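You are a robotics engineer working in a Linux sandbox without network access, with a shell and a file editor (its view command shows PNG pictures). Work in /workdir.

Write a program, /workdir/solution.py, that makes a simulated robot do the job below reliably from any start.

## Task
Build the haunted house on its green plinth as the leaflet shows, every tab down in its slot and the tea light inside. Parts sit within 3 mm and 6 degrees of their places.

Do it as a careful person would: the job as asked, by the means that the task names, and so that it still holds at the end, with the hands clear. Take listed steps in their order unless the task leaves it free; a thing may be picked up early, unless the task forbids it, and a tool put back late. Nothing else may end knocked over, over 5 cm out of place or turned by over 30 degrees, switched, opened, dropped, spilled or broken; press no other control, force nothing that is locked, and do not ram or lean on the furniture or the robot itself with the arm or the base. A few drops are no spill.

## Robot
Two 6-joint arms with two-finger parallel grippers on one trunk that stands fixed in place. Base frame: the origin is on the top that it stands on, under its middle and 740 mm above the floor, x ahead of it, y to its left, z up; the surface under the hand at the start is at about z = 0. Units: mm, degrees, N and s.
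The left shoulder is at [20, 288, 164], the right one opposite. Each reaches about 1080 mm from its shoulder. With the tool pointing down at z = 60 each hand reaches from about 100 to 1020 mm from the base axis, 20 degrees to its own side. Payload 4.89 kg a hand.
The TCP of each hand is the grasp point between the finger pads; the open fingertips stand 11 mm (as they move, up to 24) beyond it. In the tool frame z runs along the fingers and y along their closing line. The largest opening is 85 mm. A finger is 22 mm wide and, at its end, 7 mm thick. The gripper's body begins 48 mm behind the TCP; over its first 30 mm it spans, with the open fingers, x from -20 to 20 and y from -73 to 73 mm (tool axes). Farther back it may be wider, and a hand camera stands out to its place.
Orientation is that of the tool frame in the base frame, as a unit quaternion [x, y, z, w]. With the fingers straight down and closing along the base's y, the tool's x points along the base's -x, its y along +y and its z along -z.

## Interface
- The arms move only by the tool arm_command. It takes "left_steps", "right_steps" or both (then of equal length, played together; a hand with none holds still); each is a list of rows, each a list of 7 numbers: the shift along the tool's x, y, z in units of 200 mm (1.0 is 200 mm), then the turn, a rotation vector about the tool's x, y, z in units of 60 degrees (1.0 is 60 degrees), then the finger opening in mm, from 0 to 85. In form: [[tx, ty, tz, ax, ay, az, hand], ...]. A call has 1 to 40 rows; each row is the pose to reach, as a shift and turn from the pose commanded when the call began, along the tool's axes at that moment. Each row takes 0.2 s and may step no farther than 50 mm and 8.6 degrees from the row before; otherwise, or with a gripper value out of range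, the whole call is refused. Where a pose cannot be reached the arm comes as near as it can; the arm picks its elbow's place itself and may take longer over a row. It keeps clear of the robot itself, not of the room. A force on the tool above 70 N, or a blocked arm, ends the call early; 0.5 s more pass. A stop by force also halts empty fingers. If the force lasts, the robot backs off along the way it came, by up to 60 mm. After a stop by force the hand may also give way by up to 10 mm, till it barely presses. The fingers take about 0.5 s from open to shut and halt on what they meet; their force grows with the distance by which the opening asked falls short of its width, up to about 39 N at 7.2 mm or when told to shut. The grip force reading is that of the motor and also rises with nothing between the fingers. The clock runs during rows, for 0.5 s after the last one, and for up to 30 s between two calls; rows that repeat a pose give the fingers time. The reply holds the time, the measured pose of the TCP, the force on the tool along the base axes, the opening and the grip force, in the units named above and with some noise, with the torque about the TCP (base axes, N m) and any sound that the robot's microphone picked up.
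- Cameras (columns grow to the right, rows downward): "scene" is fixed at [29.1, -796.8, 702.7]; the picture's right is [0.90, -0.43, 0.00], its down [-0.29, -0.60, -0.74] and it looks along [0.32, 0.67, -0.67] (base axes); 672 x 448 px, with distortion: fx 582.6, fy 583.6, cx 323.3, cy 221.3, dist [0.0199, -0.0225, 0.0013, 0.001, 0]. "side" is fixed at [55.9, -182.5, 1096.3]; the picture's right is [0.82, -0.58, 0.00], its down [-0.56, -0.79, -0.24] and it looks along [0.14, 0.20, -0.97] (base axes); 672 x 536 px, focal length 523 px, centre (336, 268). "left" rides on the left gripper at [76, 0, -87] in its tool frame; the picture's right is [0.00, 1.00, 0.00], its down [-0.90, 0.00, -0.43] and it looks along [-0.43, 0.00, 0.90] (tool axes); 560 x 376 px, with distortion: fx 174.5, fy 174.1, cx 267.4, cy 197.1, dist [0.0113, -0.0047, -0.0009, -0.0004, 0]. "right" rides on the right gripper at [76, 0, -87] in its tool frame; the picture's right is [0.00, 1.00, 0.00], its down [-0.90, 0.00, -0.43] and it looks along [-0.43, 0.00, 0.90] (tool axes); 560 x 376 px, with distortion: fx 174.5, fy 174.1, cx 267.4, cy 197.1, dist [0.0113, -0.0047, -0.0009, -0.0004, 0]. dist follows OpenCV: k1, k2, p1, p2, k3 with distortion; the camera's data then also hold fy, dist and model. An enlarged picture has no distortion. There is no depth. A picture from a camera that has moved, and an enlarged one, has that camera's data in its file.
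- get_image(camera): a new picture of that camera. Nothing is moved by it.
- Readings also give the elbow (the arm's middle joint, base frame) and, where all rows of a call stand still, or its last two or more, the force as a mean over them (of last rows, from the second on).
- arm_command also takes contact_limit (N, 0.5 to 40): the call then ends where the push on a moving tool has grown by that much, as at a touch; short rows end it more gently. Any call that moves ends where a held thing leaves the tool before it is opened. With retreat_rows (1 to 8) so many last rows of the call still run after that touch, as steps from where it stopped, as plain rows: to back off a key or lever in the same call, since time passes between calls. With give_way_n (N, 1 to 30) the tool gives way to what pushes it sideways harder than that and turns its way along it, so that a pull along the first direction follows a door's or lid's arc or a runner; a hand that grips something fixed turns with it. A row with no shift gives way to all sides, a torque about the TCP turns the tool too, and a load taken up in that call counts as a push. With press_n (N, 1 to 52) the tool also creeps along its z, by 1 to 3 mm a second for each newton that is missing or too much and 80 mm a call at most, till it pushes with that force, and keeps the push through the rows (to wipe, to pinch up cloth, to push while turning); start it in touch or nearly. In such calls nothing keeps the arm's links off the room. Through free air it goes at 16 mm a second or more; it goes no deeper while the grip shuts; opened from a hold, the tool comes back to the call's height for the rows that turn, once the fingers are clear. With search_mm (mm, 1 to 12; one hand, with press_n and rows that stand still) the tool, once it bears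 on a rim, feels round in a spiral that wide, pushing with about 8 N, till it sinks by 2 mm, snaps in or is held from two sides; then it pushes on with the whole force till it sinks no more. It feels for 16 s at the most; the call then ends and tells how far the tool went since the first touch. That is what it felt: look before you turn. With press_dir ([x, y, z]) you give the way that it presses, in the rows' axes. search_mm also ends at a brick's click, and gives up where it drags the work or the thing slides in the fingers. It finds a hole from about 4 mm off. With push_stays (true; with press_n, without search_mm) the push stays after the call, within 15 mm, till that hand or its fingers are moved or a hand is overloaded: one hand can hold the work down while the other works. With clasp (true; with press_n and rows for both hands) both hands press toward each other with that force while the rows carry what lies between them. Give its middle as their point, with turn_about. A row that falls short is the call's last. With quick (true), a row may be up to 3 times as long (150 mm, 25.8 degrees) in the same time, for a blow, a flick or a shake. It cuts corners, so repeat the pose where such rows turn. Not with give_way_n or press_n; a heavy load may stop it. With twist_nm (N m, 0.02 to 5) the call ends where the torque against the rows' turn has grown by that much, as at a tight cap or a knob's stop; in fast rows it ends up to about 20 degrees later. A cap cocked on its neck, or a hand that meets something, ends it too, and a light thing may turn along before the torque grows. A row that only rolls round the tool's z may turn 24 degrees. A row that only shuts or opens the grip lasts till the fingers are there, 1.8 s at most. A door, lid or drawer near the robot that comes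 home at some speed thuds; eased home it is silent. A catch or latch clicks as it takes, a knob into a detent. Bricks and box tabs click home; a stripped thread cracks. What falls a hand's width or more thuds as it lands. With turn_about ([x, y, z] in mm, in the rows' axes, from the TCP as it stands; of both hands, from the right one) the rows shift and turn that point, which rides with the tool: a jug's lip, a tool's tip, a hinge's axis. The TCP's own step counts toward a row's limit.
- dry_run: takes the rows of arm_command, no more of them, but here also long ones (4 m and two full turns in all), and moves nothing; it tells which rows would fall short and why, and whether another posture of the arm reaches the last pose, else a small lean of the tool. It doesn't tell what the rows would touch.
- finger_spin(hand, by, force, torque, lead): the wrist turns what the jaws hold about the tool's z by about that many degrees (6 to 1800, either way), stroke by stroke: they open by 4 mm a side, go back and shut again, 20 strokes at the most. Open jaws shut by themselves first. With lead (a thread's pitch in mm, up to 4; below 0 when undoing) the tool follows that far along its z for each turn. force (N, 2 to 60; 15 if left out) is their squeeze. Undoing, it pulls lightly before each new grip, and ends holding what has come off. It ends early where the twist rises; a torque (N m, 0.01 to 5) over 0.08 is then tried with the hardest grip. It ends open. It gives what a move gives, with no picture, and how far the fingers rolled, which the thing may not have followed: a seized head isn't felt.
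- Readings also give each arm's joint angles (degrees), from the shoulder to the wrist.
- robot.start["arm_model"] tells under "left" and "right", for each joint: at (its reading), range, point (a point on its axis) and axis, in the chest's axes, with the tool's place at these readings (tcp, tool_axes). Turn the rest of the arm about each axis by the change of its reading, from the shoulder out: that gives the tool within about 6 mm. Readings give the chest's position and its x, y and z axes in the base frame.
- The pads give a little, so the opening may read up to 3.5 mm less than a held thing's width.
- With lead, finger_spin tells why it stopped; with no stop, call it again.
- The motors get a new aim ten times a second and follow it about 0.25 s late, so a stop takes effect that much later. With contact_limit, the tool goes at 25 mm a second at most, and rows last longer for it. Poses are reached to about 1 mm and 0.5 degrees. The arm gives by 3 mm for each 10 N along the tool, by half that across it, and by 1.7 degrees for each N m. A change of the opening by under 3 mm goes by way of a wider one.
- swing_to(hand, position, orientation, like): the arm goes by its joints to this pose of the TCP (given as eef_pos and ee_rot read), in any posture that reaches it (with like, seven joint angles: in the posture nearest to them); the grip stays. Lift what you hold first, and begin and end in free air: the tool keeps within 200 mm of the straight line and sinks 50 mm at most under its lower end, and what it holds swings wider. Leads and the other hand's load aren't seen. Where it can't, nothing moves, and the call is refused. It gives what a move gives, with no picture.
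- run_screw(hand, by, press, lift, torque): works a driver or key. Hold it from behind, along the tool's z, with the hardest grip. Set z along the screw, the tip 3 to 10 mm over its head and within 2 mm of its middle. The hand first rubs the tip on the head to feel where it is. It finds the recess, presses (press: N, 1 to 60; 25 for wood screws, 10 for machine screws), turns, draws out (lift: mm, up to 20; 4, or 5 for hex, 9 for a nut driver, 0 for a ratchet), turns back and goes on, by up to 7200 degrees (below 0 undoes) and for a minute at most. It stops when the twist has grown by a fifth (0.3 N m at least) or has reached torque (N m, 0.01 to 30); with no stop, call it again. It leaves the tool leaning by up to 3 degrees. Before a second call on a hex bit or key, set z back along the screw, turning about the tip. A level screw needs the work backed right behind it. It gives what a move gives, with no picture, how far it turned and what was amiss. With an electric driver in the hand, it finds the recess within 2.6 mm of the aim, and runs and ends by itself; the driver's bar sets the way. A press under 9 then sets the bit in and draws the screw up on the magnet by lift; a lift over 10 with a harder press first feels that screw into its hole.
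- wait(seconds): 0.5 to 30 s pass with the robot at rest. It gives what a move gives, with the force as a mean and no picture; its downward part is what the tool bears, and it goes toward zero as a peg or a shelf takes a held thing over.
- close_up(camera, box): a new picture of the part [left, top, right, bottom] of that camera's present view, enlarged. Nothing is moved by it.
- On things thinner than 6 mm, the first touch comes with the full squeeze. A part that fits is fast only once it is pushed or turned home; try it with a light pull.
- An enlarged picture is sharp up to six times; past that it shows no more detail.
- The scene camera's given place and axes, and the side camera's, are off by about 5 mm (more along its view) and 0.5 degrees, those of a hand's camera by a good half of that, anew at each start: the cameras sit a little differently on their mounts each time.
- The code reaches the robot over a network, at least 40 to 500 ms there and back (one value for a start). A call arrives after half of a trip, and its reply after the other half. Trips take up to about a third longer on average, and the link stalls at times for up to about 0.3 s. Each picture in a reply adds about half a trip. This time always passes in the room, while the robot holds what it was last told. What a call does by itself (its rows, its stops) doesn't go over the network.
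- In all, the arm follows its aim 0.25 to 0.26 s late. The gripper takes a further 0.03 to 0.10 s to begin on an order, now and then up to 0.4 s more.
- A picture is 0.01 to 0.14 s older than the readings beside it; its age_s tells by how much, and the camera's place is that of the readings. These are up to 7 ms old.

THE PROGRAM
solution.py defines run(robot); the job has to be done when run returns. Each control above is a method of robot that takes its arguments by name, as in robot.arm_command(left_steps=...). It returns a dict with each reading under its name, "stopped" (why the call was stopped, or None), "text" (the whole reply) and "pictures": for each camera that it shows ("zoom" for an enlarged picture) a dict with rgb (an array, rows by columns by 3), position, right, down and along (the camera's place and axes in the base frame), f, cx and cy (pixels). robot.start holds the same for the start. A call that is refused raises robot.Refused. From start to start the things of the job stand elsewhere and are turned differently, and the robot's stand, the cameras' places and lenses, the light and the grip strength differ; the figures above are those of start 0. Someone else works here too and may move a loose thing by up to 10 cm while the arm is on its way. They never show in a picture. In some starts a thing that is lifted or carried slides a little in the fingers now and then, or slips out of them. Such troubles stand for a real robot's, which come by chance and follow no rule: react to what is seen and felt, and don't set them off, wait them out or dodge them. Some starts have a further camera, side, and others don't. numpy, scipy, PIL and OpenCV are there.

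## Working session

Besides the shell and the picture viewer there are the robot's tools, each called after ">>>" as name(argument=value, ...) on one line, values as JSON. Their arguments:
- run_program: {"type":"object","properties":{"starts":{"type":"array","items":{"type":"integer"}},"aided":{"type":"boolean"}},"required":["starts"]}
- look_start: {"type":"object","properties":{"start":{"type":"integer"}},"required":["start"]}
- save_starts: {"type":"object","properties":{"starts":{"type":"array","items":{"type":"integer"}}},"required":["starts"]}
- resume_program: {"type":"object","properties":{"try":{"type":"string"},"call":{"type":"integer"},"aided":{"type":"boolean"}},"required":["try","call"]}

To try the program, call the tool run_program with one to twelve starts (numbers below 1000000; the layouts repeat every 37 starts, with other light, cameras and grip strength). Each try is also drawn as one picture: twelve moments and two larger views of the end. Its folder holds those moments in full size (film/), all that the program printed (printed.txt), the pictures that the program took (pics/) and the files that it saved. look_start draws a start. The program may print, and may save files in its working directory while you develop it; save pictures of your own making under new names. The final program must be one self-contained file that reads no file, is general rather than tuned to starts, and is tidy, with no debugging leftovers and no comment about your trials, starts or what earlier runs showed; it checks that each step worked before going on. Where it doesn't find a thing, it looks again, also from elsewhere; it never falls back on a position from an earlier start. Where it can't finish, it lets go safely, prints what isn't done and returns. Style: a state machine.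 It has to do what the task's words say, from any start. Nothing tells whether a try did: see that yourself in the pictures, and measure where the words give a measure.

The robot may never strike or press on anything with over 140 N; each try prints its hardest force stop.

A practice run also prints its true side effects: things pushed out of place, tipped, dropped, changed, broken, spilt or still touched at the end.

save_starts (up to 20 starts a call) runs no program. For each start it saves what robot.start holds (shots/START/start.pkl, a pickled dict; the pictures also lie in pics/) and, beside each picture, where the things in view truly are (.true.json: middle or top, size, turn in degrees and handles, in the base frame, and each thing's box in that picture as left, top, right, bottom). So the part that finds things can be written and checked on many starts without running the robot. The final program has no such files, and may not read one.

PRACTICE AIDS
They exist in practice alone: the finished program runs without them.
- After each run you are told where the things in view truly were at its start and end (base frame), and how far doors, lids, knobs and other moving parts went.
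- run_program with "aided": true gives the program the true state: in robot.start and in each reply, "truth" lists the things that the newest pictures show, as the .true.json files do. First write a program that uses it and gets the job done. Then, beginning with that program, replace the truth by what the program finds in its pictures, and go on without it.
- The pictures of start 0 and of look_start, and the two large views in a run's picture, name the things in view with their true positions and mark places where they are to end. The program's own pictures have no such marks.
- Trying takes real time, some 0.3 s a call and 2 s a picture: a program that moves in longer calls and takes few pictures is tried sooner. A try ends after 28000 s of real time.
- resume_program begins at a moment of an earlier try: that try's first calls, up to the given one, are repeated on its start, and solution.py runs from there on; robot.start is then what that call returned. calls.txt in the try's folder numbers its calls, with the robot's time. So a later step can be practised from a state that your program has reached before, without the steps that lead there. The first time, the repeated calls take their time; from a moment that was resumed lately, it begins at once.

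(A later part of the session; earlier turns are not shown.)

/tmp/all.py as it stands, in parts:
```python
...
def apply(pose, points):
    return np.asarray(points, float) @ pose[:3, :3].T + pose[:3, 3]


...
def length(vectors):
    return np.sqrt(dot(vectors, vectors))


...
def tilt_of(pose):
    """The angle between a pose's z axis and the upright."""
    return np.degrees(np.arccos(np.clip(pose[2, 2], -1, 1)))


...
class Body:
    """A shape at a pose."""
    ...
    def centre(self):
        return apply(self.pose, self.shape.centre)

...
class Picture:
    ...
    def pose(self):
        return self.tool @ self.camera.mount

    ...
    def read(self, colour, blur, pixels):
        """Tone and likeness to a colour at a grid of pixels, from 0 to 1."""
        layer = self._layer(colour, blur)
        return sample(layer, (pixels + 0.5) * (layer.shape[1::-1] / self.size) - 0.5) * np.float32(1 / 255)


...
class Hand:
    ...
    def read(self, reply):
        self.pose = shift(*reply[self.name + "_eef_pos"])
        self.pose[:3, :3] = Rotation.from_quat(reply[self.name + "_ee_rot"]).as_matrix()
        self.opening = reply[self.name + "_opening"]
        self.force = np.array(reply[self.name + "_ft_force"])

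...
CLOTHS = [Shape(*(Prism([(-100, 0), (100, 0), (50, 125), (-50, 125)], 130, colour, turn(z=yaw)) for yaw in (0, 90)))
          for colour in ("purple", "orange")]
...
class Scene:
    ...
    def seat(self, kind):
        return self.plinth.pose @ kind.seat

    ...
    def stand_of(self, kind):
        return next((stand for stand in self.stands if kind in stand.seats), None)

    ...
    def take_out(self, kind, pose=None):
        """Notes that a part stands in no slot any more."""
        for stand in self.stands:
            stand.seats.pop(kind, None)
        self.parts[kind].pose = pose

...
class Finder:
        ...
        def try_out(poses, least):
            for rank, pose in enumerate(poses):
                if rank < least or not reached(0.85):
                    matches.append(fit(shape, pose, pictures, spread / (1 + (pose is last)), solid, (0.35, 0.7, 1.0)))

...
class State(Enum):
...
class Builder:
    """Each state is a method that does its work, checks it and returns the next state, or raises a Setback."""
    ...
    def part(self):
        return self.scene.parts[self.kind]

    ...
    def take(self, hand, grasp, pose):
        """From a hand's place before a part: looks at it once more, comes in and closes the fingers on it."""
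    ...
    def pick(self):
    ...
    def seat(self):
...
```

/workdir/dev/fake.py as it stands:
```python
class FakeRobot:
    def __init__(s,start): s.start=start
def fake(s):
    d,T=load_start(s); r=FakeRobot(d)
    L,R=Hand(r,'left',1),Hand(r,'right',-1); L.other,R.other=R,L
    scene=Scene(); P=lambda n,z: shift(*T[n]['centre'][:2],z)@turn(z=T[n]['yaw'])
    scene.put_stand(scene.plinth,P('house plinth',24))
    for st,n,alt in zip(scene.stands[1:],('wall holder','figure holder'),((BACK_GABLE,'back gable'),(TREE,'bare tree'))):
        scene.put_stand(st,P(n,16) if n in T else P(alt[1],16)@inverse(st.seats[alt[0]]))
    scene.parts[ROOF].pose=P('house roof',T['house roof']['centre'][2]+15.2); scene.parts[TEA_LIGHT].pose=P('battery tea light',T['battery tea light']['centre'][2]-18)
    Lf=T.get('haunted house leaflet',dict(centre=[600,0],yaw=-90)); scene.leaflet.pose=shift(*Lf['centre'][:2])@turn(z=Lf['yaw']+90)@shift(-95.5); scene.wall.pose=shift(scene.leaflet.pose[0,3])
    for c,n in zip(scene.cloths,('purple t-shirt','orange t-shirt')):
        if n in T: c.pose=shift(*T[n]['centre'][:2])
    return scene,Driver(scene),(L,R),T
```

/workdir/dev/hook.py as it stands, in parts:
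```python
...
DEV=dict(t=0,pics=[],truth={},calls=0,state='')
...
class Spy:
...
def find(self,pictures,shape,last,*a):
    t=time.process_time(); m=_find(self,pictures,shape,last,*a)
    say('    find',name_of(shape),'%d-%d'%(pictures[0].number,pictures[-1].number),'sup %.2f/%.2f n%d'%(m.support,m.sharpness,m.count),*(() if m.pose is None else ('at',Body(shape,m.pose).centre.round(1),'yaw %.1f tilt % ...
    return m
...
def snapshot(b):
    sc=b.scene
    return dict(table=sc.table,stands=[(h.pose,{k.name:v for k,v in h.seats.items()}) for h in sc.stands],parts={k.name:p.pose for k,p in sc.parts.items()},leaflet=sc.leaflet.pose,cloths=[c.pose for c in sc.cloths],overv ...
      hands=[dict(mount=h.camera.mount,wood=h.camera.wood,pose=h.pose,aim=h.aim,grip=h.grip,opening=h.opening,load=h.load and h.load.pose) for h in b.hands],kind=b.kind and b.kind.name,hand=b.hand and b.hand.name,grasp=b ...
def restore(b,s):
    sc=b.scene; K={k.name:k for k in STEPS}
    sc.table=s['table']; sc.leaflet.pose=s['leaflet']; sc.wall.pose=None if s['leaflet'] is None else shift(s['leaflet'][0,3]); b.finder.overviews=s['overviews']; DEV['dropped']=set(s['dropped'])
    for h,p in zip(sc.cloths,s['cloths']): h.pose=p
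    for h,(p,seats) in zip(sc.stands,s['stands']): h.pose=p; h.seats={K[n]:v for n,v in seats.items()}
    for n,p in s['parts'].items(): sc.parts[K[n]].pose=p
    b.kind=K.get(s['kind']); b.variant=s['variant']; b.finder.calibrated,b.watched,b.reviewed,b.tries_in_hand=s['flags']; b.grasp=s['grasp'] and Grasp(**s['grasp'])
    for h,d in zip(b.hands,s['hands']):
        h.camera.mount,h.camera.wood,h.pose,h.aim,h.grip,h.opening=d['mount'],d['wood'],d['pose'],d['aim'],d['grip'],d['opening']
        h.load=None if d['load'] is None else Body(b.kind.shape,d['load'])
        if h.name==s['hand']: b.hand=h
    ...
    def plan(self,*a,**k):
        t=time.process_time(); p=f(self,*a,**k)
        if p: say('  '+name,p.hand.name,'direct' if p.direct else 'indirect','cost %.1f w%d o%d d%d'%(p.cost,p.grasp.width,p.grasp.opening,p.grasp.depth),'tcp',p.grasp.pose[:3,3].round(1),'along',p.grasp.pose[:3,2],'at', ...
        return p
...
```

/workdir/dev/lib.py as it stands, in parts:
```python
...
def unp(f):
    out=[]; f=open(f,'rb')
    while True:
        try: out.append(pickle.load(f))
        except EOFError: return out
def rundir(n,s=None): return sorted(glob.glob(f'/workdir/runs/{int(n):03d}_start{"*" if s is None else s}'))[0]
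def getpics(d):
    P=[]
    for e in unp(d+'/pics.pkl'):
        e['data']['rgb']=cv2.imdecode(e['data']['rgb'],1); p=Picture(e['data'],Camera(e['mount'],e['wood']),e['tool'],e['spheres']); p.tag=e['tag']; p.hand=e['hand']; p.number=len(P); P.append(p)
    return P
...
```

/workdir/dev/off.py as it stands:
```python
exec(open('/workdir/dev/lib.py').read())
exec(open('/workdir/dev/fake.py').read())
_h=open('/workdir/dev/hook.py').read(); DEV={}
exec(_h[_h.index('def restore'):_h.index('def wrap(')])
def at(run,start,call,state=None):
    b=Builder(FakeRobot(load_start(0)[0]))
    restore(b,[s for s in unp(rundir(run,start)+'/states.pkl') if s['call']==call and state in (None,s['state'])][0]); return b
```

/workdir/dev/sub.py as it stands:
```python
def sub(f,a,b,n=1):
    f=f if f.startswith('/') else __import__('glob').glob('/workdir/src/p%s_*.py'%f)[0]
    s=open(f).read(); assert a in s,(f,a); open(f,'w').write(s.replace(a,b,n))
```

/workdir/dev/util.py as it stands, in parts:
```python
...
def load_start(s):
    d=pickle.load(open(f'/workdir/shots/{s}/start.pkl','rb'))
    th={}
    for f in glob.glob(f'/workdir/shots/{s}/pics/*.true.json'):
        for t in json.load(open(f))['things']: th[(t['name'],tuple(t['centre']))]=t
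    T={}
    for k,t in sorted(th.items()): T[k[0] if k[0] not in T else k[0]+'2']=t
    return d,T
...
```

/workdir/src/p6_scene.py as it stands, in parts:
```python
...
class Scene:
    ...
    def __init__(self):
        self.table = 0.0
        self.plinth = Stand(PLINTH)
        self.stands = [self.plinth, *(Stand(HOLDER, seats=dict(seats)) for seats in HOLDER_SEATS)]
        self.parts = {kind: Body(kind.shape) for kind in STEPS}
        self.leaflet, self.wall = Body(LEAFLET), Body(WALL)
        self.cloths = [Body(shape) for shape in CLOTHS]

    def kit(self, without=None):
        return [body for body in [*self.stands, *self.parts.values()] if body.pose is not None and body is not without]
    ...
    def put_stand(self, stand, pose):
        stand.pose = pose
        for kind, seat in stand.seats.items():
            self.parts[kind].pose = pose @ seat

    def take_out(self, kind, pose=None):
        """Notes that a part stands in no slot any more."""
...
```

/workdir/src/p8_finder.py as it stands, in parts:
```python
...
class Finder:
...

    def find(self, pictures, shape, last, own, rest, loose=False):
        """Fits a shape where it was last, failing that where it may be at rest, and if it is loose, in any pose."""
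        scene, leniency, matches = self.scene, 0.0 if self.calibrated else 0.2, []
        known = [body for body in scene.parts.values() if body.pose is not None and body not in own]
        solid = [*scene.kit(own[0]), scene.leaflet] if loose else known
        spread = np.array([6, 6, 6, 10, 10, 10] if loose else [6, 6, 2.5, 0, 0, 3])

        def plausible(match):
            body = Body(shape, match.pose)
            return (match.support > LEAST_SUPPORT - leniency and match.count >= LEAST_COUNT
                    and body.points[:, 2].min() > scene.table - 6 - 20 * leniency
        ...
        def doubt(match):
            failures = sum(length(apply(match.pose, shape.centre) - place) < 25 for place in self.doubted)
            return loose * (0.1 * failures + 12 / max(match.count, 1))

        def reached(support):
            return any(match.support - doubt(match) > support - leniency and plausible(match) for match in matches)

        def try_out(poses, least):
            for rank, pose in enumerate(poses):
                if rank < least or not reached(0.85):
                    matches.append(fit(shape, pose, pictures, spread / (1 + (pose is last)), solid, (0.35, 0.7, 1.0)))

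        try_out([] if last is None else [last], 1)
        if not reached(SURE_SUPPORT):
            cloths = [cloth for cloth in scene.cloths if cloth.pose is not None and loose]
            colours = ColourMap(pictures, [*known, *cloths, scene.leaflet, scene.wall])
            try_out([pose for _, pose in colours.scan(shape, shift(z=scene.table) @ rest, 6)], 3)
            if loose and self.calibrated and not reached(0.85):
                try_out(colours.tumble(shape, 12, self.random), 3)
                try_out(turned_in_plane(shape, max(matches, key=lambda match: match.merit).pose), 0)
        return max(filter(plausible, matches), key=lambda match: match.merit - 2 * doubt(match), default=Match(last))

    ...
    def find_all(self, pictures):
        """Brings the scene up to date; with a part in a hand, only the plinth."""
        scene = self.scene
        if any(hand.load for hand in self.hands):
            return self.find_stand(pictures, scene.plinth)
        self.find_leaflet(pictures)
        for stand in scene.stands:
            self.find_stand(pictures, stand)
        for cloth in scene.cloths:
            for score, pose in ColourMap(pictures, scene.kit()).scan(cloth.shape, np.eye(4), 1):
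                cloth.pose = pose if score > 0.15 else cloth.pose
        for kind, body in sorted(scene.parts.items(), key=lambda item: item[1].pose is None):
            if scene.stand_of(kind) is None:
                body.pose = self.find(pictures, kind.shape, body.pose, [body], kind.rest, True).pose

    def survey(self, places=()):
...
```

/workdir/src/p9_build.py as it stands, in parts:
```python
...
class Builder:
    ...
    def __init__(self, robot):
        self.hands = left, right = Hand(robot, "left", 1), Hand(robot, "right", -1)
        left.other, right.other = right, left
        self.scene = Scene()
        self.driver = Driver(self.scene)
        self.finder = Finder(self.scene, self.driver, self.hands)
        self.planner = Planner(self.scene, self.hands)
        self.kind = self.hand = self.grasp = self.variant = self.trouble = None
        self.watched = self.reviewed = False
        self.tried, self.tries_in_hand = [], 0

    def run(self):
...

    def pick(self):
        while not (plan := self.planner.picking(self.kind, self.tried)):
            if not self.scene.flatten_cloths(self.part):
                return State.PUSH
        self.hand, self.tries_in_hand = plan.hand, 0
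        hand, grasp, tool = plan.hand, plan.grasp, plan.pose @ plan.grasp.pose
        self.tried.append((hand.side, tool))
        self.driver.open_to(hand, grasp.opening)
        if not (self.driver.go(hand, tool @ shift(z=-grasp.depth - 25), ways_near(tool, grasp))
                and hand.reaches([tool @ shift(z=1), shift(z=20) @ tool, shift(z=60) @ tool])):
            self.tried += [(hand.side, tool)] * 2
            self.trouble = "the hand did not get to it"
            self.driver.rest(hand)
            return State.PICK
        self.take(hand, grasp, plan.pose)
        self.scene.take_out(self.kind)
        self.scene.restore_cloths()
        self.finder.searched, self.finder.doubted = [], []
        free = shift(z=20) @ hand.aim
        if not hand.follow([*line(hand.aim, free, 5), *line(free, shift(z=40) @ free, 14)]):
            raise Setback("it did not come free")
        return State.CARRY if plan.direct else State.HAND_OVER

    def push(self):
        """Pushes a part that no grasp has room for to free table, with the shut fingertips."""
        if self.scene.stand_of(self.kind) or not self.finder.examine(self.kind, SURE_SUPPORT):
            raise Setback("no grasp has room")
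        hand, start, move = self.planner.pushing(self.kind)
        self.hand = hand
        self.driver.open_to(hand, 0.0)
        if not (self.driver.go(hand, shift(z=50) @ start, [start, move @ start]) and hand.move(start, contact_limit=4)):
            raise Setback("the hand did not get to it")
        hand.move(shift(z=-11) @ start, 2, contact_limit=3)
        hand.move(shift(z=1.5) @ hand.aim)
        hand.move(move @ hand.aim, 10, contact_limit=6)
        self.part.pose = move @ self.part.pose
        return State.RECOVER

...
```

```bash
cd /workdir; cat /tmp/x1.py; cat src/p3_vision.py
```

```text
exec(open('/workdir/dev/off.py').read())
def cases(run,start):
    d=rundir(run,start); S=unp(d+'/states.pkl'); out=[]
    for s,n in zip(S,S[1:]):
        if s['state']=='recover' and s['kind'] and s['parts'][s['kind']] is None and not any(h['load'] is not None for h in s['hands']) and n['npics']-s['npics']>=6: out.append((s,n))
    return d,out
ims=[]
_fit=fit; LOG=[]
def fit(*a,**k):
    m=_fit(*a,**k); LOG.append(m); return m
for a in sys.argv[1:]:
    run,start,*which=map(int,a.split(':')); d,C=cases(run,start); P=getpics(d)
    for s,n in ([C[k] for k in which] if which else C):
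        b=Builder(FakeRobot(load_start(0)[0])); restore(b,s); pics=P[s['npics']:n['npics']]; kind=b.kind
        known=[x for x in b.scene.parts.values() if x.pose is not None]
        t=time.time(); LOG.clear(); m=b.finder.find(pics,kind.shape,None,[b.part],kind.rest,True)
        print(a,kind.name,' '.join('%d/%d/%d'%(100*m.support,100*m.sharpness,m.count) for m in LOG),'->%.2f'%m.support,'%.0f s'%(time.time()-t),flush=True)
        if m.pose is None: m=max(LOG,key=lambda m:m.merit)
        print('    at',Body(kind.shape,m.pose).centre.round(),'tilt %d'%tilt_of(m.pose))
        p=max(pics[:3],key=lambda p:len(Sight(p,Body(kind.shape,m.pose),known).pixels)); c=p.project(Body(kind.shape,m.pose).centre).astype(int); im=np.pad(draw(p,[Body(kind.shape,m.pose)],known),((120,120),(120,120),(0,0)))
        c=np.clip(c,0,p.size); ims.append(im[c[1]:c[1]+240,c[0]:c[0]+240])
    del P
save('/tmp/a%s.png'%sys.argv[1][3:5],grid(ims,5))


# ----------------------------------------------------------------------------------------------------------------------
# Vision
# ----------------------------------------------------------------------------------------------------------------------

LEAST_SUPPORT, SURE_SUPPORT, LEAST_COUNT = 0.55, 0.72, 12
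MISTAKEN_FOR = {"white": ["grey"], "grey": ["white", "dark"], "dark": ["grey", "purple"], "orange": ["purple"]}
WOOD = np.array([185.0, 140.0, 95.0])
# The space over the table, in cells: the middle of the first one, their size, their number and that round them.
CORNER, CELL, CELLS, BORDER = np.array([(20, -700, 3), (4, 4, 6), (175, 350, 32), (50, 50, 1)])
FLOOR = CORNER + CELL * np.stack(np.meshgrid(range(CELLS[0]), range(CELLS[1]), 0), -1)[:, :, 0]


def step_up(value, at, width):
    return 0.5 + 0.5 * np.tanh((value - at) / width)


def sample(image, pixels):
    pixels = pixels.astype(np.float32)
    return cv2.remap(image, pixels[..., 0], pixels[..., 1], cv2.INTER_LINEAR, borderMode=cv2.BORDER_REPLICATE)


def behind(spheres, eye, points):
    """Which points are hidden from the eye by spheres, given as rows of centre and radius."""
    rays, centres = points - eye, spheres[:, :3] - eye
    along = unit(rays) @ centres.T
    hidden = (along > 0) & (along < length(rays)[:, None])
    hidden &= dot(centres, centres) - along ** 2 < (spheres[:, 3] + 1) ** 2
    return hidden[:, length(centres) > 35].any(1)


@dataclass(eq=False)
class Camera:
    """What is known of a hand camera: its pose on the tool, and the colour in which it shows the table's wood."""
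    mount: np.ndarray
    wood: np.ndarray = field(default_factory=WOOD.copy)


class Picture:
    """An enlarged picture, with the tool's pose and the robot's spheres at the time when it was taken."""

    def __init__(self, data, camera, tool, spheres):
        self.rgb = np.asarray(data["rgb"], np.float32)
        self.focal, self.centre = data["f"], np.array([data["cx"], data["cy"]]) - 0.5
        self.size = np.array(self.rgb.shape[1::-1])
        self.camera, self.tool, self.spheres = camera, tool, spheres
        self._layers = {}

    @property
    def pose(self):
        return self.tool @ self.camera.mount

    def project(self, points, pose=None):
        local = apply(inverse(self.pose if pose is None else pose), points)
        return self.centre + self.focal * local[..., :2] / np.maximum(local[..., 2:], 1.0)

    def shows(self, points, border=3):
        """Which points lie within the picture and not behind the robot."""
        pixels = self.project(points)
        shown = ((pixels > border) & (pixels < self.size - 1 - border)).all(-1)
        shown[shown] = ~behind(self.spheres, self.pose[:3, 3], points[shown])
        return shown

    def likeness_at(self, colour, points, bodies):
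        """How well the picture fits a colour at those of the points that neither robot nor bodies hide."""
        seen = self.shows(points) & ~np.any([body.hides(self.pose[:3, 3], points) for body in bodies], 0)
        return self.read(colour, 0, self.project(points)[None])[0, seen, 3]

    def past_robot(self):
        pixels = np.stack(np.meshgrid(*(np.arange(2, end, 4) for end in self.size)), -1)
        rays = np.insert((pixels - self.centre) / self.focal, 2, 1, axis=-1).reshape(-1, 3)
        return ~behind(self.spheres, self.pose[:3, 3], apply(self.pose, 400 * rays)).reshape(pixels.shape[:2])

    def mask(self, bodies):
        """An image that is 0 along its border and where the robot or the bodies may show, and 1 elsewhere."""
        mask = cv2.resize(self.past_robot.astype(np.float32), self.size)
        for body in bodies:
            ahead = body.points[apply(inverse(self.pose), body.points)[:, 2] > 30]
            if len(ahead):
                cv2.fillConvexPoly(mask, cv2.convexHull(self.project(ahead).astype(np.int32)), 0.0)
        return cv2.erode(mask, np.ones((5, 5)), borderValue=0)

    def likeness(self, colour):
        """How well each pixel fits a colour, from 0 to 1."""
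        balanced = cv2.GaussianBlur(self.rgb, (0, 0), 0.7) * (WOOD / self.camera.wood).astype(np.float32)
        r, g, b = np.log(balanced + 6).transpose(2, 0, 1)
        neutral = step_up(b - r, -0.42, 0.08) * step_up(g - b, -0.2, 0.06) * step_up(r - g, -0.1, 0.05)
        return {"green": lambda: step_up(g - np.maximum(r, b), 0.1, 0.06),
                "purple": lambda: step_up(b - g, 0.22, 0.08) * step_up(r - g, 0.05, 0.06),
                "orange": lambda: step_up(r - g, 0.55, 0.07) * step_up(g - b, 0.2, 0.1),
                "dark": lambda: np.maximum(step_up(-np.maximum(r, b), -3.75, 0.15), neutral * step_up(-g, -4.65, 0.12)),
                "grey": lambda: neutral * step_up(g, 3.9, 0.15),
                "white": lambda: neutral * step_up(g, 4.5, 0.15),
                None: lambda: np.ones_like(g)}[colour]()

    def _layer(self, colour, blur):
        """Three channels of tone and one of likeness to a colour, as bytes; the more blurred, the smaller."""
        if (colour, blur) not in self._layers:
            if blur:
                shrink = max(int(blur / 1.4), 1)
                layer = cv2.resize(self._layer(colour, 0), self.size // shrink, interpolation=cv2.INTER_AREA)
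                layer = cv2.GaussianBlur(layer, (0, 0), blur / shrink)
            else:
                layer = np.rint(255 * np.dstack([np.sqrt(self.rgb / 255), self.likeness(colour)])).astype(np.uint8)
            self._layers[colour, blur] = layer
        return self._layers[colour, blur]

    def read(self, colour, blur, pixels):
        """Tone and likeness to a colour at a grid of pixels, from 0 to 1."""
        layer = self._layer(colour, blur)
        return sample(layer, (pixels + 0.5) * (layer.shape[1::-1] / self.size) - 0.5) * np.float32(1 / 255)


class Sight:
    """The edges of a body that a picture shows, and how they move in it when the body moves in its own frame."""

    def __init__(self, picture, body, others):
        self.picture, eye, axes = picture, picture.pose[:3, 3], body.pose[:3, :3]
        points = body.points
        tangents, first, second = (body.shape.edges[:, k] @ axes.T for k in (1, 2, 3))
        faces = np.c_[dot(first, eye - points), dot(second, eye - points)] > 0
        seen = faces.any(1) & picture.shows(points) & (np.abs(dot(tangents, unit(eye - points))) < 0.995)
        seen &= ~faces.all(1) | (dot(first, second) < 0.9)
        for other in [body, *others]:
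            if seen.any() and segment_distance(other.centre, eye, body.centre) < other.shape.radius + body.shape.radius:
                seen[seen] = ~other.hides(eye, points[seen])
        self.local, self.colours = body.shape.points[seen], body.shape.colours[seen]
        self.outline = ~faces[seen].all(1)
        self.scale = picture.focal / max(apply(inverse(picture.pose), body.centre)[2], 30.0)
        points = points[seen]
        self.pixels = picture.project(points)

        def motion(direction):
            return (picture.project(points + 0.01 * direction) - self.pixels) / 0.01

        self.tangents = unit(motion(tangents[seen]))
        normals = self.tangents[:, ::-1] * (1, -1)
        outward = motion(second[seen] + first[seen] * self.outline[:, None])
        self.normals = normals * np.where(dot(normals, outward) < 0, -1, 1)[:, None]
        turns = [np.radians(np.cross(axis, points - body.pose[:3, 3])) for axis in axes.T]
        self.jacobian = np.stack([motion(direction) for direction in [*axes.T, *turns]])

    def _read(self, pixels, blur):
        """The layers at pixels whose last but one axis runs over the edge points."""
        values = np.zeros(pixels.shape[:-1] + (4,), np.float32)
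        for colour in set(self.colours):
            chosen = self.colours == colour
            values[:, chosen] = self.picture.read(colour, blur, pixels[:, chosen])
        return values

    def agreement(self, moves, blur_mm):
        """For each small move of the body, how much contrast and right colour its edges would lie on."""
        blur = 2 ** (round(2 * np.log2(np.clip(blur_mm * self.scale, 0.7, 16))) / 2)
        pixels = self.pixels + np.tensordot(moves, self.jacobian, 1)
        inner, outer = (self._read(pixels + side * (blur + 0.5) * self.normals, blur) for side in (-1, 1))
        contrast = np.tanh(length((inner - outer)[..., :3]) / 0.15)
        return (contrast * (0.3 + 0.7 * inner[..., 3]) + self.outline * (inner - outer)[..., 3]).sum(1)

    def measure(self, reach_mm):
        """For each edge point, how far along its normal the picture's edge lies (pixels), and how sure that is."""
        reach = max(reach_mm * self.scale, 1.5)
        steps = np.arange(-reach - 4, reach + 4, 0.25)
        lines = self.pixels + steps[:, None, None] * self.normals
        profiles = np.mean([self._read(lines + aside * self.tangents, 0) for aside in (-1.5, 0, 1.5)], 0)
        slope = length(gaussian_filter1d(profiles[..., :3], 3.0, axis=0, order=1)) * 4
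        peaks = (slope > np.roll(slope, 1, 0)) & (slope >= np.roll(slope, -1, 0)) & (np.abs(steps) < reach)[:, None]
        strength = peaks * np.tanh(slope / 0.06) * (0.4 + 0.6 * np.roll(profiles[..., 3], 10, 0))
        best = np.clip((strength * np.exp(-(steps[:, None] / reach) ** 2)).argmax(0), 1, len(steps) - 2)
        index = np.arange(len(best))
        before, peak, after = (slope[best + k, index] for k in (-1, 0, 1))
        offsets = steps[best] + 0.125 * np.clip((before - after) / (before - 2 * peak + after - 1e-9), -1, 1)
        return offsets, strength[best, index]


@dataclass
class Match:
    """A fitted pose. Support is the share of its visible outline that the pictures confirm, count the number of
    points on that outline, and sharpness how exactly all its visible edges lie on those of the pictures."""
    pose: np.ndarray
    support: float = 0.0
    count: int = 0
    sharpness: float = 0.0

    def __bool__(self):
        return bool(self.support > LEAST_SUPPORT and self.count >= LEAST_COUNT)

    @property
    def merit(self):
        return self.support + self.sharpness


def sights_of(shape, pose, pictures, others):
    sights = [Sight(picture, Body(shape, pose), others) for picture in pictures]
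    return [sight for sight in sights if len(sight.pixels) > 3]


def judge(shape, pose, pictures, others=()):
    """How well the pictures agree with a shape at a pose."""
    found, exact = [[0.0]], [[0.0]]
    for sight in sights_of(shape, pose, pictures, others):
        offsets, strengths = sight.measure(0.8)
        found.append(np.minimum(2 * strengths, 1)[sight.outline])
        exact.append(np.minimum(2 * strengths, 1) * np.exp(-offsets ** 2 / (0.5 + (0.35 * sight.scale) ** 2)))
    found = np.concatenate(found)
    return Match(pose, found.mean(), len(found) - 1, np.concatenate(exact).mean())


def roam(shape, guess, pictures, spread, others, random):
    """A rough fit, by drawing poses ever closer round the best ones so far, in ever sharper pictures."""
    pose, doubt = guess, np.diag(spread ** 2)
    blur = max(spread[:3].max(), np.radians(spread[3:].max()) * shape.radius / 2) / 2
    while blur > 0.3 and (sights := sights_of(shape, pose, pictures, others)):
        count = sum(len(sight.pixels) for sight in sights)
        moved, mean = untwist(inverse(guess) @ pose), np.zeros(6)
        for _ in range(4):
            moves = random.multivariate_normal(mean, doubt, 300)
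            score = sum(sight.agreement(moves, blur) for sight in sights) / count
            best = moves[np.argsort(0.004 * (((moves + moved) / spread) ** 2).sum(1) - score)[:30]]
            mean, doubt = best.mean(0), 0.25 * doubt + 0.75 * np.cov(best.T)
        pose, blur, doubt = pose @ twist(mean), blur / 2, 2 * doubt + np.diag((spread / 12) ** 2)
    return pose


def polish(shape, guess, pose, pictures, spread, others):
    """Takes a nearly right pose to where its edges lie best on those of the pictures."""
    for reach in (1.5, 1.0, 0.7):
        sights = sights_of(shape, pose, pictures, others)
        if not sights:
            break
        rows = np.concatenate([dot(sight.jacobian, sight.normals).T for sight in sights])
        offsets, weights = np.concatenate([sight.measure(reach) for sight in sights], 1)
        moved, move = untwist(inverse(guess) @ pose), np.zeros(6)
        for width in (3.0, 1.5, 0.7, 0.5, 0.5):
            weighted = rows.T * weights ** 2 / (1 + ((offsets - rows @ move) / width) ** 2)
            move = np.linalg.solve(weighted @ rows + np.diag(spread ** -2.0), weighted @ offsets - moved / spread ** 2)
        pose = pose @ twist(move)
    return judge(shape, pose, pictures, others)


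def fit(shape, guess, pictures, spread, others=(), reaches=(0.35, 0.7, 1.0, 1.0)):
    """Fits a shape's edges to pictures. Spread is the guess's doubt along and about the shape's own axes."""
    spread, random = np.maximum(spread, 1e-3), np.random.default_rng(0)
    rough = [guess, *(roam(shape, guess, pictures, reach * spread, others, random) for reach in reaches)]
    matches = [polish(shape, guess, pose, pictures, spread, others) for pose in rough]
    return max(matches, key=lambda m: m.sharpness - 0.003 * ((untwist(inverse(guess) @ m.pose) / spread) ** 2).sum())


def turned_in_plane(shape, pose):
    """The poses that a part is easily mistaken for: turned about the middle of its face."""
    face = shape.prisms[0]
    middle = apply(face.frame, (face.low + face.high) / 2)
    return [pose @ shift(*middle) @ turn(y=angle) @ shift(*-middle) for angle in range(45, 360, 45)]


def calibrate(plinth, pictures, cameras):
    """Corrects the plinth's pose and the cameras' mounts from all pictures together; says whether that worked."""
    spread = np.r_[8, 8, 4, 0.3, 0.3, 3, np.tile([3, 3, 3, 0.4, 0.4, 0.4], len(cameras))]
    seen = []
    for picture in pictures:
        match = fit(PLINTH, plinth.pose, [picture], np.array([6, 6, 5, 0.5, 0.5, 2]))
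        if match:
            sight = Sight(picture, Body(PLINTH, match.pose), ())
            offsets, weights = sight.measure(0.8)
            weights /= (1 + (offsets / 0.5) ** 2) * np.sqrt(len(weights) / 20)
            seen.append((sight, sight.pixels + offsets[:, None] * sight.normals, weights))
    if any(sum(sight.picture.camera is camera for sight, _, _ in seen) < 3 for camera in cameras):
        return False

    def unpack(values):
        mounts = {camera: CAMERA_MOUNT @ twist(six) for camera, six in zip(cameras, values[6:].reshape(-1, 6))}
        return plinth.pose @ twist(values[:6]), mounts

    def residuals(values):
        pose, mounts = unpack(values)
        errors = [values / spread]
        for sight, pixels, weights in seen:
            picture = sight.picture
            projected = picture.project(apply(pose, sight.local), picture.tool @ mounts[picture.camera])
            errors.append(weights * dot(projected - pixels, sight.normals))
        return np.concatenate(errors)

    plinth.pose, mounts = unpack(least_squares(residuals, 0 * spread, x_scale=spread).x)
    for camera in cameras:
        camera.mount = mounts[camera]
    return True


def probes_of(shape, share):
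    """For each coloured prism: its colour, points in it with weights above 0 and points round it with weights below.

    Of the points round it, that share is kept which the shape itself hides least often."""
    random, coloured = np.random.default_rng(0), [prism for prism in shape.prisms if prism.colour]
    for prism in coloured:
        inside, around = (apply(prism.frame, random.uniform(prism.low - margin, prism.high + margin, (2000, 3)))
                          for margin in (0, 15))
        around = around[np.abs(shape.distance(around) - 10) < 5][:400]
        hidden = np.mean([shape.hides(eye, around) for eye in 500 * unit(random.normal(size=(30, 3)))], 0)
        count = 90 // len(coloured) + 20
        inside, around = inside[shape.distance(inside) < 0][:count], around[hidden <= np.quantile(hidden, share)][:count]
        signs = np.ones(len(inside))
        for mark in prism.marks:
            signs[Prism(mark[::-1], 1).outline_distance(apply(inverse(prism.frame), inside)) < 0] = -1
        weights = np.r_[signs / (signs > 0).sum(), np.full(len(around), -1 / len(around))]
        yield prism.colour, np.concatenate([inside, around]), weights / len(coloured)


def ranked(scores, places):
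    """The indices from the best score to the worst, where a score counts less for each better one near it."""
    order = np.argsort(-scores)
    squares = places[order, :2] // 120 @ (1, 100)
    ranks = np.zeros(len(order))
    for square in np.unique(squares):
        ranks[squares == square] = np.arange((squares == square).sum())
    return order[np.argsort(0.04 * np.log(ranks + 1) - scores[order])]


class ColourMap:
    """How much of each colour a set of pictures shows in the space over the table, apart from known bodies."""

    def __init__(self, pictures, known):
        self.pictures, self.known, self._volumes = pictures, known, {}

    def volume(self, colour):
        """The colour's share in each cell, with a border of empty cells.

        Where a known body may show, a pixel counts only if it has the colour and the body has not."""
        if colour not in self._volumes:
            sums = np.zeros((*CELLS[::-1], 2), np.float32)
            alike = [body for body in self.known if set(body.shape.colours) & {colour, *MISTAKEN_FOR.get(colour, ())}]
            for picture in self.pictures:
                shown = picture.mask(alike) * cv2.GaussianBlur(picture.likeness(colour), (0, 0), 1.5)
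                layer = np.dstack([shown, np.maximum(shown, picture.mask(self.known))])
                for level, total in enumerate(sums):
                    total += sample(layer, picture.project(FLOOR + UP * CELL[2] * level))
            self._volumes[colour] = np.pad(sums[..., 0] / (sums[..., 1] + 0.5), np.c_[BORDER, BORDER][::-1]).T
        return self._volumes[colour]

    def scan(self, shape, rest, count):
        """Scores and poses of the best places for a shape that lies as at rest, but shifted and turned on the table."""
        yaws = np.arange(0, 360, np.clip(np.degrees(7 / shape.radius), 3, 20))
        scores = np.zeros((len(yaws), CELLS[1], CELLS[0]), np.float32)
        for colour, points, weights in probes_of(shape, 1.0):
            volume = self.volume(colour).T
            for score, yaw in zip(scores, yaws):
                cells = np.rint((apply(turn(z=yaw) @ rest, points) - UP * CORNER[2]) / CELL).astype(int) + BORDER
                for (i, j, level), weight in zip(np.maximum(cells, 0), weights.astype(np.float32)):
                    score += weight * volume[level, j:j + CELLS[1], i:i + CELLS[0]]
        places = []
        while scores.any() and len(places) < count:
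            k, j, i = np.unravel_index(scores.argmax(), scores.shape)
            places.append((scores[k, j, i], shift(*FLOOR[j, i, :2]) @ turn(z=yaws[k]) @ rest))
            alike = np.abs((yaws - yaws[k] + 180) % 360 - 180) < (25 if shape.radius > 30 else 181)
            scores[alike, max(j - 6, 0):j + 7, max(i - 6, 0):i + 7] = -1
        return places

    def patches(self, colour, size, count, random):
        """Random places, drawn from where a colour stands out from its surroundings of this size."""
        volume = self.volume(colour)
        chances = np.maximum(volume - uniform_filter(volume, (size / CELL).astype(int)), 0).ravel() ** 3 + 1e-12
        cells = random.choice(len(chances), count, p=chances / chances.sum(dtype=float))
        return CORNER + CELL * (np.transpose(np.unravel_index(cells, volume.shape)) - BORDER)

    def scores(self, probes, turns, places):
        """How well the colours fit a shape's probes at many poses, given as rotations and places."""
        scores, axes = np.zeros(len(places)), turns.as_matrix().transpose(0, 2, 1) / CELL
        for colour, points, weights in probes:
            cells = (points @ axes + (places - CORNER)[:, None] / CELL + BORDER + 0.5).astype(np.int32)
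            scores += self.volume(colour)[tuple(np.clip(cells, 0, CELLS + BORDER).T)].T @ weights
        return scores

    def tumble(self, shape, count, random):
        """The likeliest poses of a shape that may lie, lean or stand in any way.

        Many guesses start at patches of its colour and each climbs by random steps, while the worst are given up."""
        probes, found = list(probes_of(shape, 0.4)), []
        colour, points, weights = probes[0]
        turns = Rotation.from_quat(random.normal(size=(12000, 4)))
        inner = turns.apply(random.choice(points[weights > 0], len(turns)))
        places = self.patches(colour, 2 * shape.radius, len(turns), random) - inner
        scores = self.scores(probes, turns, places)
        for step, kept in zip(np.geomspace(25, 4, 90), np.geomspace(4000, 250, 90).astype(int)):
            best = ranked(scores, places + turns.apply(shape.centre))[:kept]
            turns, places, scores = turns[best], places[best], scores[best]
            moves = random.normal(size=(2, kept, 3)) * random.uniform(size=(2, kept, 3)) ** 3 * step
            new_turns = turns * Rotation.from_rotvec(2 * moves[0] / shape.radius)
            new_places = places + turns.apply(shape.centre + moves[1]) - new_turns.apply(shape.centre)
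            new_scores = self.scores(probes, new_turns, new_places)
            better = (new_scores > scores)[:, None]
            turns = Rotation.from_quat(np.where(better, new_turns.as_quat(), turns.as_quat()))
            places, scores = np.where(better, new_places, places), np.maximum(new_scores, scores)
        for k in ranked(scores, places + turns.apply(shape.centre)):
            pose = shift(*places[k]) @ turn(*turns[k].as_rotvec(degrees=True))
            points = apply(pose, shape.points[::5])
            if len(found) < count and all(Body(shape, other).distance(points).max() > 9 for other in found):
                found.append(pose)
        return found
```

```bash
cd /workdir; grep -E "DROP|SETBACK|find grave|fit grave" runs/031_start31/log.txt | cut -c1-170 | tail -22; echo; grep -E "DROP|SETBACK|find grave|fit grave" runs/031_start32/log.txt | cut -c1-170 | tail -22
```

```text
 2362 c922   SETBACK it was not found
 2412 c945     find gravestone 267-275 sup 0.72/0.45 n629 at [ 272.4 -442.7   12.6] yaw 52.1 tilt 74.1 moved 750.6 18.6s
 2476 c958     fit gravestone [279, 280] sup 0.57/0.37 n287 at [ 286.  -450.5    8.3] yaw 55.2 tilt 76.8 d [ 0.5  0.1 -0.3 -1.6 -3.3 -0.8]
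 2500 c965     fit gravestone [281] sup 0.56/0.39 n136 at [ 285.9 -449.5    8.8] yaw -124.6 tilt 77.0 d [-0.9 -0.   0.6  0.1  0.2 -0.1]
 2515 c976     fit gravestone [282, 283] sup 0.53/0.37 n241 at [ 273.8 -445.7   77.9] yaw -28.0 tilt 150.1 d [ 0.   0.3  0.7  3.1 -2.4  0. ]
 2515 c976     fit gravestone [282, 283] sup 0.55/0.33 n233 at [ 274.8 -446.3   79.8] yaw -28.0 tilt 154.4 d [  1.2  -0.4  -0.9  -0.8 -20.8  -0.9]
 2515 c976     fit gravestone [282, 283] sup 0.50/0.34 n248 at [ 275.3 -445.9   76.8] yaw -26.4 tilt 149.0 d [ 2.1  0.1  1.   1.8 14.1 -0.4]
 2515 c976     fit gravestone [282, 283] sup 0.20/0.20 n208 at [ 273.2 -445.9   80.1] yaw -46.0 tilt 144.8 d [ 0.3 -0.  -1.6 -0.1 -2.5  0.1]
 2515 c976     fit gravestone [282, 283] sup 0.50/0.32 n244 at [ 275.1 -445.8   76.8] yaw -26.6 tilt 149.0 d [ 2.2  0.2  0.2  1.8 38.9 -0.6]
 2515 c976     fit gravestone [282, 283] sup 0.37/0.26 n191 at [ 272.  -446.9   83.9] yaw -59.8 tilt 124.9 d [ 4.1 -0.1 -3.9 -0.2 -3.7 -0.3]
 2515 c976     fit gravestone [282, 283] sup 0.39/0.24 n197 at [ 288.3 -451.7   70.8] yaw 56.5 tilt 89.6 d [ 10.    0.  -14.3   0.1  -6.1   0. ]
 2535 c979   SETBACK it slipped out of the fingers
 2617 c1010     find gravestone 284-292 sup 0.95/0.77 n804 at [ 307.8 -380.6   18.8] yaw 117.1 tilt 90.0  5.0s
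 2682 c1025     fit gravestone [296, 297] sup 0.97/0.82 n194 at [ 293.7 -388.    18.7] yaw 116.8 tilt 90.0 d [-0.2 -0.2  0.1  0.  -0.3 -1.2]
 2695 c1030     fit gravestone [298] sup 0.94/0.87 n113 at [ 293.3 -388.    18.6] yaw 116.9 tilt 89.9 d [ 0.1 -0.1 -0.3 -0.1  0.1 -0.1]
 2710 c1039     fit gravestone [299, 300] sup 0.87/0.68 n212 at [ 305.9 -381.2   87.4] yaw -153.1 tilt 179.7 d [ 0.3 -0.1 -0.8 -0.2  0.5 -0.1]
 2733 c1047     fit gravestone [301, 302] sup 0.93/0.77 n232 at [396.9  -4.8 114.2] yaw -120.3 tilt 134.6 d [-0.7  0.2  0.8 -0.1 -0.1  0.3]
 2733 c1048     fit gravestone [303] sup 0.99/0.80 n111 at [393.7  -9.   98.6] yaw 150.3 tilt 45.0 d [ 0.7 -0.1  0.  -0.1  0.1  0.1]
 2766 c1063     fit gravestone [304, 305] sup 0.97/0.79 n219 at [222.8 -66.8 124. ] yaw 177.2 tilt 179.5 d [ 0.6  0.1  0.1  0.4 -0.  -0.6]
 2772 c1067     fit gravestone [306, 307] sup 0.92/0.77 n209 at [223.5 -68.5 103.1] yaw 176.6 tilt 179.5 d [ 0.   0.1 -0.  -0.   0.  -0.3]
 2783 c1074     fit gravestone [308, 309] sup 0.97/0.78 n230 at [223.6 -68.5  24.4] yaw -4.1 tilt 0.2 d [-0.   0.1 -0.   0.2 -0.2 -0.8]
 2796 c1081     fit gravestone [310, 311, 312] sup 0.94/0.81 n345 at [222.8 -68.5  24.1] yaw -4.6 tilt 0.3 d [-0.3 -0.1  0.1  0.2  0.2 -1.3]

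 1525 c652     find gravestone 173-181 sup 0.56/0.37 n117 at [421.5 646.7  14.7] yaw -117.0 tilt 92.7  23.0s
 1581 c663     fit gravestone [185, 186] sup 0.27/0.17 n294 at [416.1 677.1  10.9] yaw -114.5 tilt 99.0 d [-14.8  21.3  -1.3 -10.4  -1.7  -1.1]
 1581 c663   SETBACK it was not found
 1630 c686     find gravestone 187-195 sup 0.99/0.99 n76 at [ 638.  -225.    27.1] yaw 9.7 tilt 39.7 moved 907.4 24.1s
 1685 c697     fit gravestone [199, 200] sup 0.43/0.29 n242 at [ 651.9 -241.    12.5] yaw -14.9 tilt 47.2 d [ -0.8 -19.9  -0.2   9.4  -4.6 -18.7]
 1685 c697   SETBACK it was not found
 1727 c718     find gravestone 201-209 sup 0.94/0.82 n161 at [525.6 631.4  13.7] yaw 84.1 tilt 88.0 moved 876.4 10.2s
 1788 c730     fit gravestone [213, 214] sup 0.18/0.09 n295 at [535.5 649.7  12.6] yaw 163.1 tilt 89.8 d [-0.4 -4.7 -4.4  1.4 -1.9  2.7]
 1788 c730   SETBACK it was not found
 1846 c756     find gravestone 215-223 sup 0.56/0.30 n120 at [421.5 654.6  11.4] yaw -132.2 tilt 94.2 moved 122.1 21.4s
 1900 c767     fit gravestone [227, 228] sup 0.14/0.09 n283 at [410.5 667.4  11.3] yaw -132.9 tilt 95.6 d [-1.4  3.1 -0.5 -1.5  0.4  1.1]
 1900 c767   SETBACK it was not found
 1946 c790     find gravestone 229-237 sup 0.69/0.66 n148 at [ 633.2 -240.2   15.1] yaw -33.2 tilt 82.2 moved 934.4 25.3s
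 2001 c801     fit gravestone [241, 242] sup 0.47/0.41 n302 at [ 648.4 -240.1   14.9] yaw -61.2 tilt 84.1 d [ 2.  -1.3  1.   0.8 -1.8 -7.7]
 2001 c801   SETBACK it was not found
 2061 c827     find gravestone 243-251 sup 0.96/0.83 n145 at [526.3 634.3  11.9] yaw -51.9 tilt 90.4 moved 866.7 23.0s
 2123 c839     fit gravestone [255, 256] sup 0.15/0.10 n288 at [522.9 620.3   9.2] yaw 79.0 tilt 79.2 d [  2.8  -0.4   1.6  -7.9 -11.3   0.5]
 2123 c839   SETBACK it was not found
 2181 c866     find gravestone 257-265 sup 0.00/0.00 n0 at [526.3 634.3  11.9] yaw -51.9 tilt 90.4 moved 0.0 23.4s
 2239 c877     fit gravestone [269, 270] sup 0.11/0.08 n295 at [523.1 623.2  12.3] yaw -95.6 tilt 92.9 d [-0.4  0.1  4.4 -1.7  2.5  0. ]
 2239 c877   SETBACK it was not found
 2279 c897     find gravestone 271-279 sup 0.00/0.00 n0 at [526.3 634.3  11.9] yaw -51.9 tilt 90.4 moved 0.0 29.3s
```

```bash
cd /workdir; export OMP_NUM_THREADS=1; grep -n "can_take\|TABLE_NEAR" src/*.py | cut -c1-150; cat > /tmp/e.py <<'E'
exec(open('dev/sub.py').read())
sub('6','''        self.cloths = [Body(shape) for shape in CLOTHS]
''','''        self.cloths = [Body(shape) for shape in CLOTHS]
        self.taken_from = {}
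''')
sub('6','''        self.parts[kind].pose = pose

    def flatten''','''        self.taken_from[kind], self.parts[kind].pose = self.parts[kind].pose, pose

    def slots_for(self, kind):
        """Where a part that has been in a hand may have dropped straight in: where it came from, and its seat."""
        return [self.taken_from[kind], self.seat(kind)] if kind in self.taken_from else []

    def flatten''')
sub('8','''    def find(self, pictures, shape, last, own, rest, loose=False):
        """Fits a shape where it was last, failing that where it may be at rest, and if it is loose, in any pose."""
''','''    def find(self, pictures, shape, last, own, rest, loose=False, hints=()):
        """Fits a shape where it was last or at hints, failing that at rest anywhere, and if it is loose, in any pose."""
''')
sub('8','''            failures = sum(length(apply(match.pose, shape.centre) - place) < 25 for place in self.doubted)
            return loose * (0.1 * failures + 12 / max(match.count, 1))
''','''            centre = apply(match.pose, shape.centre)
            failures = sum(length(centre - place) < 25 for place in self.doubted)
            stray = length((centre - self.searched[0])[:2]) if self.searched and hints else 0.0
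            return loose * (0.1 * failures + 12 / max(match.count, 1) + np.clip(stray - 150, 0, 400) / 3000)
''')
sub('8','''        try_out([] if last is None else [last], 1)
''','''        try_out([] if last is None else [last], 1)
        try_out(hints, 0)
''')
sub('8','''                body.pose = self.find(pictures, kind.shape, body.pose, [body], kind.rest, True).pose
''','''                match = self.find(pictures, kind.shape, body.pose, [body], kind.rest, True, scene.slots_for(kind))
                body.pose = match.pose
''')
sub('3','(20, -700, 3), (4, 4, 6), (175, 350, 32)','(20, -640, 3), (4, 4, 6), (175, 320, 32)')
sub('9','''        self.tried, self.tries_in_hand = [], 0
''','''        self.tried, self.misses, self.tries_in_hand = [], 0, 0
''')
sub('9','''    def pick(self):
        while not''','''    def pick(self):
        if self.misses >= 2 and not self.scene.stand_of(self.kind):
            return State.PUSH
        while not''')
sub('9','''        self.take(hand, grasp, plan.pose)
        self.scene.take_out(self.kind)
''','''        self.misses += 1
        self.take(hand, grasp, plan.pose)
        self.misses = 0
        self.scene.take_out(self.kind)
''')
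sub('9','''        """Pushes a part that no grasp has room for to free table, with the shut fingertips."""
''','''        """Pushes a part that the fingers cannot get hold of to free table, with the shut fingertips."""
        self.misses = 0
''')
sub('/workdir/dev/hook.py',"dropped=set(DEV.get('dropped',())))","dropped=set(DEV.get('dropped',())),taken={k.name:v for k,v in sc.taken_from.items()})")
sub('/workdir/dev/hook.py',"    for n,p in s['parts'].items(): sc.parts[K[n]].pose=p\n","    for n,p in s['parts'].items(): sc.parts[K[n]].pose=p\n    sc.taken_from={K[n]:p for n,p in s.get('taken',{}).items()}\n")
E
python3 /tmp/e.py; cat > /tmp/v4.py <<'E'
exec(open('/workdir/dev/off.py').read())
_fit=fit; LOG=[]
def fit(*a,**k):
    m=_fit(*a,**k); LOG.append(m); return m
for a in sys.argv[1:]:
    run,start,name=a.split(':'); d=rundir(run,start); S=unp(d+'/states.pkl'); P=getpics(d); src=None; lost=None; n0=0
    for s,n in zip(S,S[1:]):
        if s['kind']!=name: continue
        if s['state']=='pick': src=s['parts'][name]; lost=None
        if s['state']=='recover' and not any(h['load'] is not None for h in s['hands']) and n['npics']-s['npics']>=6 and n0<4:
            n0+=1; b=Builder(FakeRobot(load_start(0)[0])); restore(b,s); pics=P[s['npics']:n['npics']]; kind=b.kind
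            if lost is None: lost=b.hand.pose[:3,3]
            b.finder.searched=[lost]; b.scene.taken_from[kind]=src; b.part.pose=None
            t=time.time(); LOG.clear(); m=b.finder.find(pics,kind.shape,None,[b.part],kind.rest,True,b.scene.slots_for(kind))
            print(a,s['call'],'lost',lost.round(),' '.join('%d/%d/%d'%(100*m.support,100*m.sharpness,m.count) for m in LOG),'->%.2f'%m.support,'%.0f s'%(time.time()-t),flush=True)
            if m.pose is not None: print('    at',Body(kind.shape,m.pose).centre.round(),'tilt %d'%tilt_of(m.pose))
E
(python3 /tmp/v4.py 31:32:gravestone > /tmp/o1 2>&1 &  python3 /tmp/v4.py 31:31:gravestone > /tmp/o2 2>&1; wait); cat /tmp/o1 /tmp/o2
```

```text
src/p7_grasp.py:11:TABLE_NEAR, TABLE_SIDE = 20.0, 610.0  # a part is never pushed nearer than this x or farther out than this y
src/p7_grasp.py:228:    def can_take(self, kind, pose):
src/p7_grasp.py:238:        near = points[:, 0].min() + moves[:, 0] < min(TABLE_NEAR, points[:, 0].min())
src/p7_grasp.py:246:        return sorted(moves, key=lambda move: not self.can_take(kind, shift(*move) @ body.pose))
31:32:gravestone 625 lost [ 241. -436.  109.] 93/67/523 ->0.93 2 s
    at [ 235. -451.   32.] tilt 0
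31:32:gravestone 663 lost [ 241. -436.  109.] 94/59/527 ->0.95 2 s
    at [ 235. -450.   33.] tilt 0
31:32:gravestone 697 lost [ 241. -436.  109.] 89/59/444 ->0.89 2 s
    at [ 236. -450.   31.] tilt 0
31:32:gravestone 730 lost [ 241. -436.  109.] 95/75/365 ->0.96 1 s
    at [ 234. -451.   32.] tilt 1
31:31:gravestone 802 lost [ 240. -390.  129.] 23/15/562 36/24/321 64/40/846 65/40/846 88/63/841 ->0.88 12 s
    at [ 273. -443.   13.] tilt 103
31:31:gravestone 845 lost [ 240. -390.  129.] 36/24/536 34/28/361 68/46/226 48/38/112 67/46/225 33/19/124 41/29/105 57/31/199 75/50/353 75/46/351 30/21/146 42/28/228 47/44/268 51/35/132 80/66/162 71/51/95 38/31/162 49/34/112 27/16/188 60/40/204 78/70/164 72/64/135 68/58/155 86/72/146 78/68/155 84/67/138 82/65/168 ->0.76 27 s
    at [ 272. -443.   12.] tilt 73
31:31:gravestone 886 lost [ 240. -390.  129.] 17/12/694 19/16/228 62/41/949 31/27/126 28/26/139 31/26/129 38/31/149 61/41/949 89/62/934 24/22/146 51/49/166 ->0.89 18 s
    at [ 273. -443.   13.] tilt 103
31:31:gravestone 922 lost [ 240. -390.  129.] 26/18/416 31/27/304 71/45/639 73/46/639 16/10/524 19/11/579 18/9/571 72/43/475 71/45/637 57/37/257 72/45/636 64/35/526 39/19/121 32/18/333 78/57/126 63/37/264 89/61/144 71/45/640 38/21/115 39/19/141 79/54/139 63/48/151 82/56/155 85/62/119 67/45/146 66/42/119 77/52/143 ->0.73 33 s
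    at [ 273. -443.   13.] tilt 75
```

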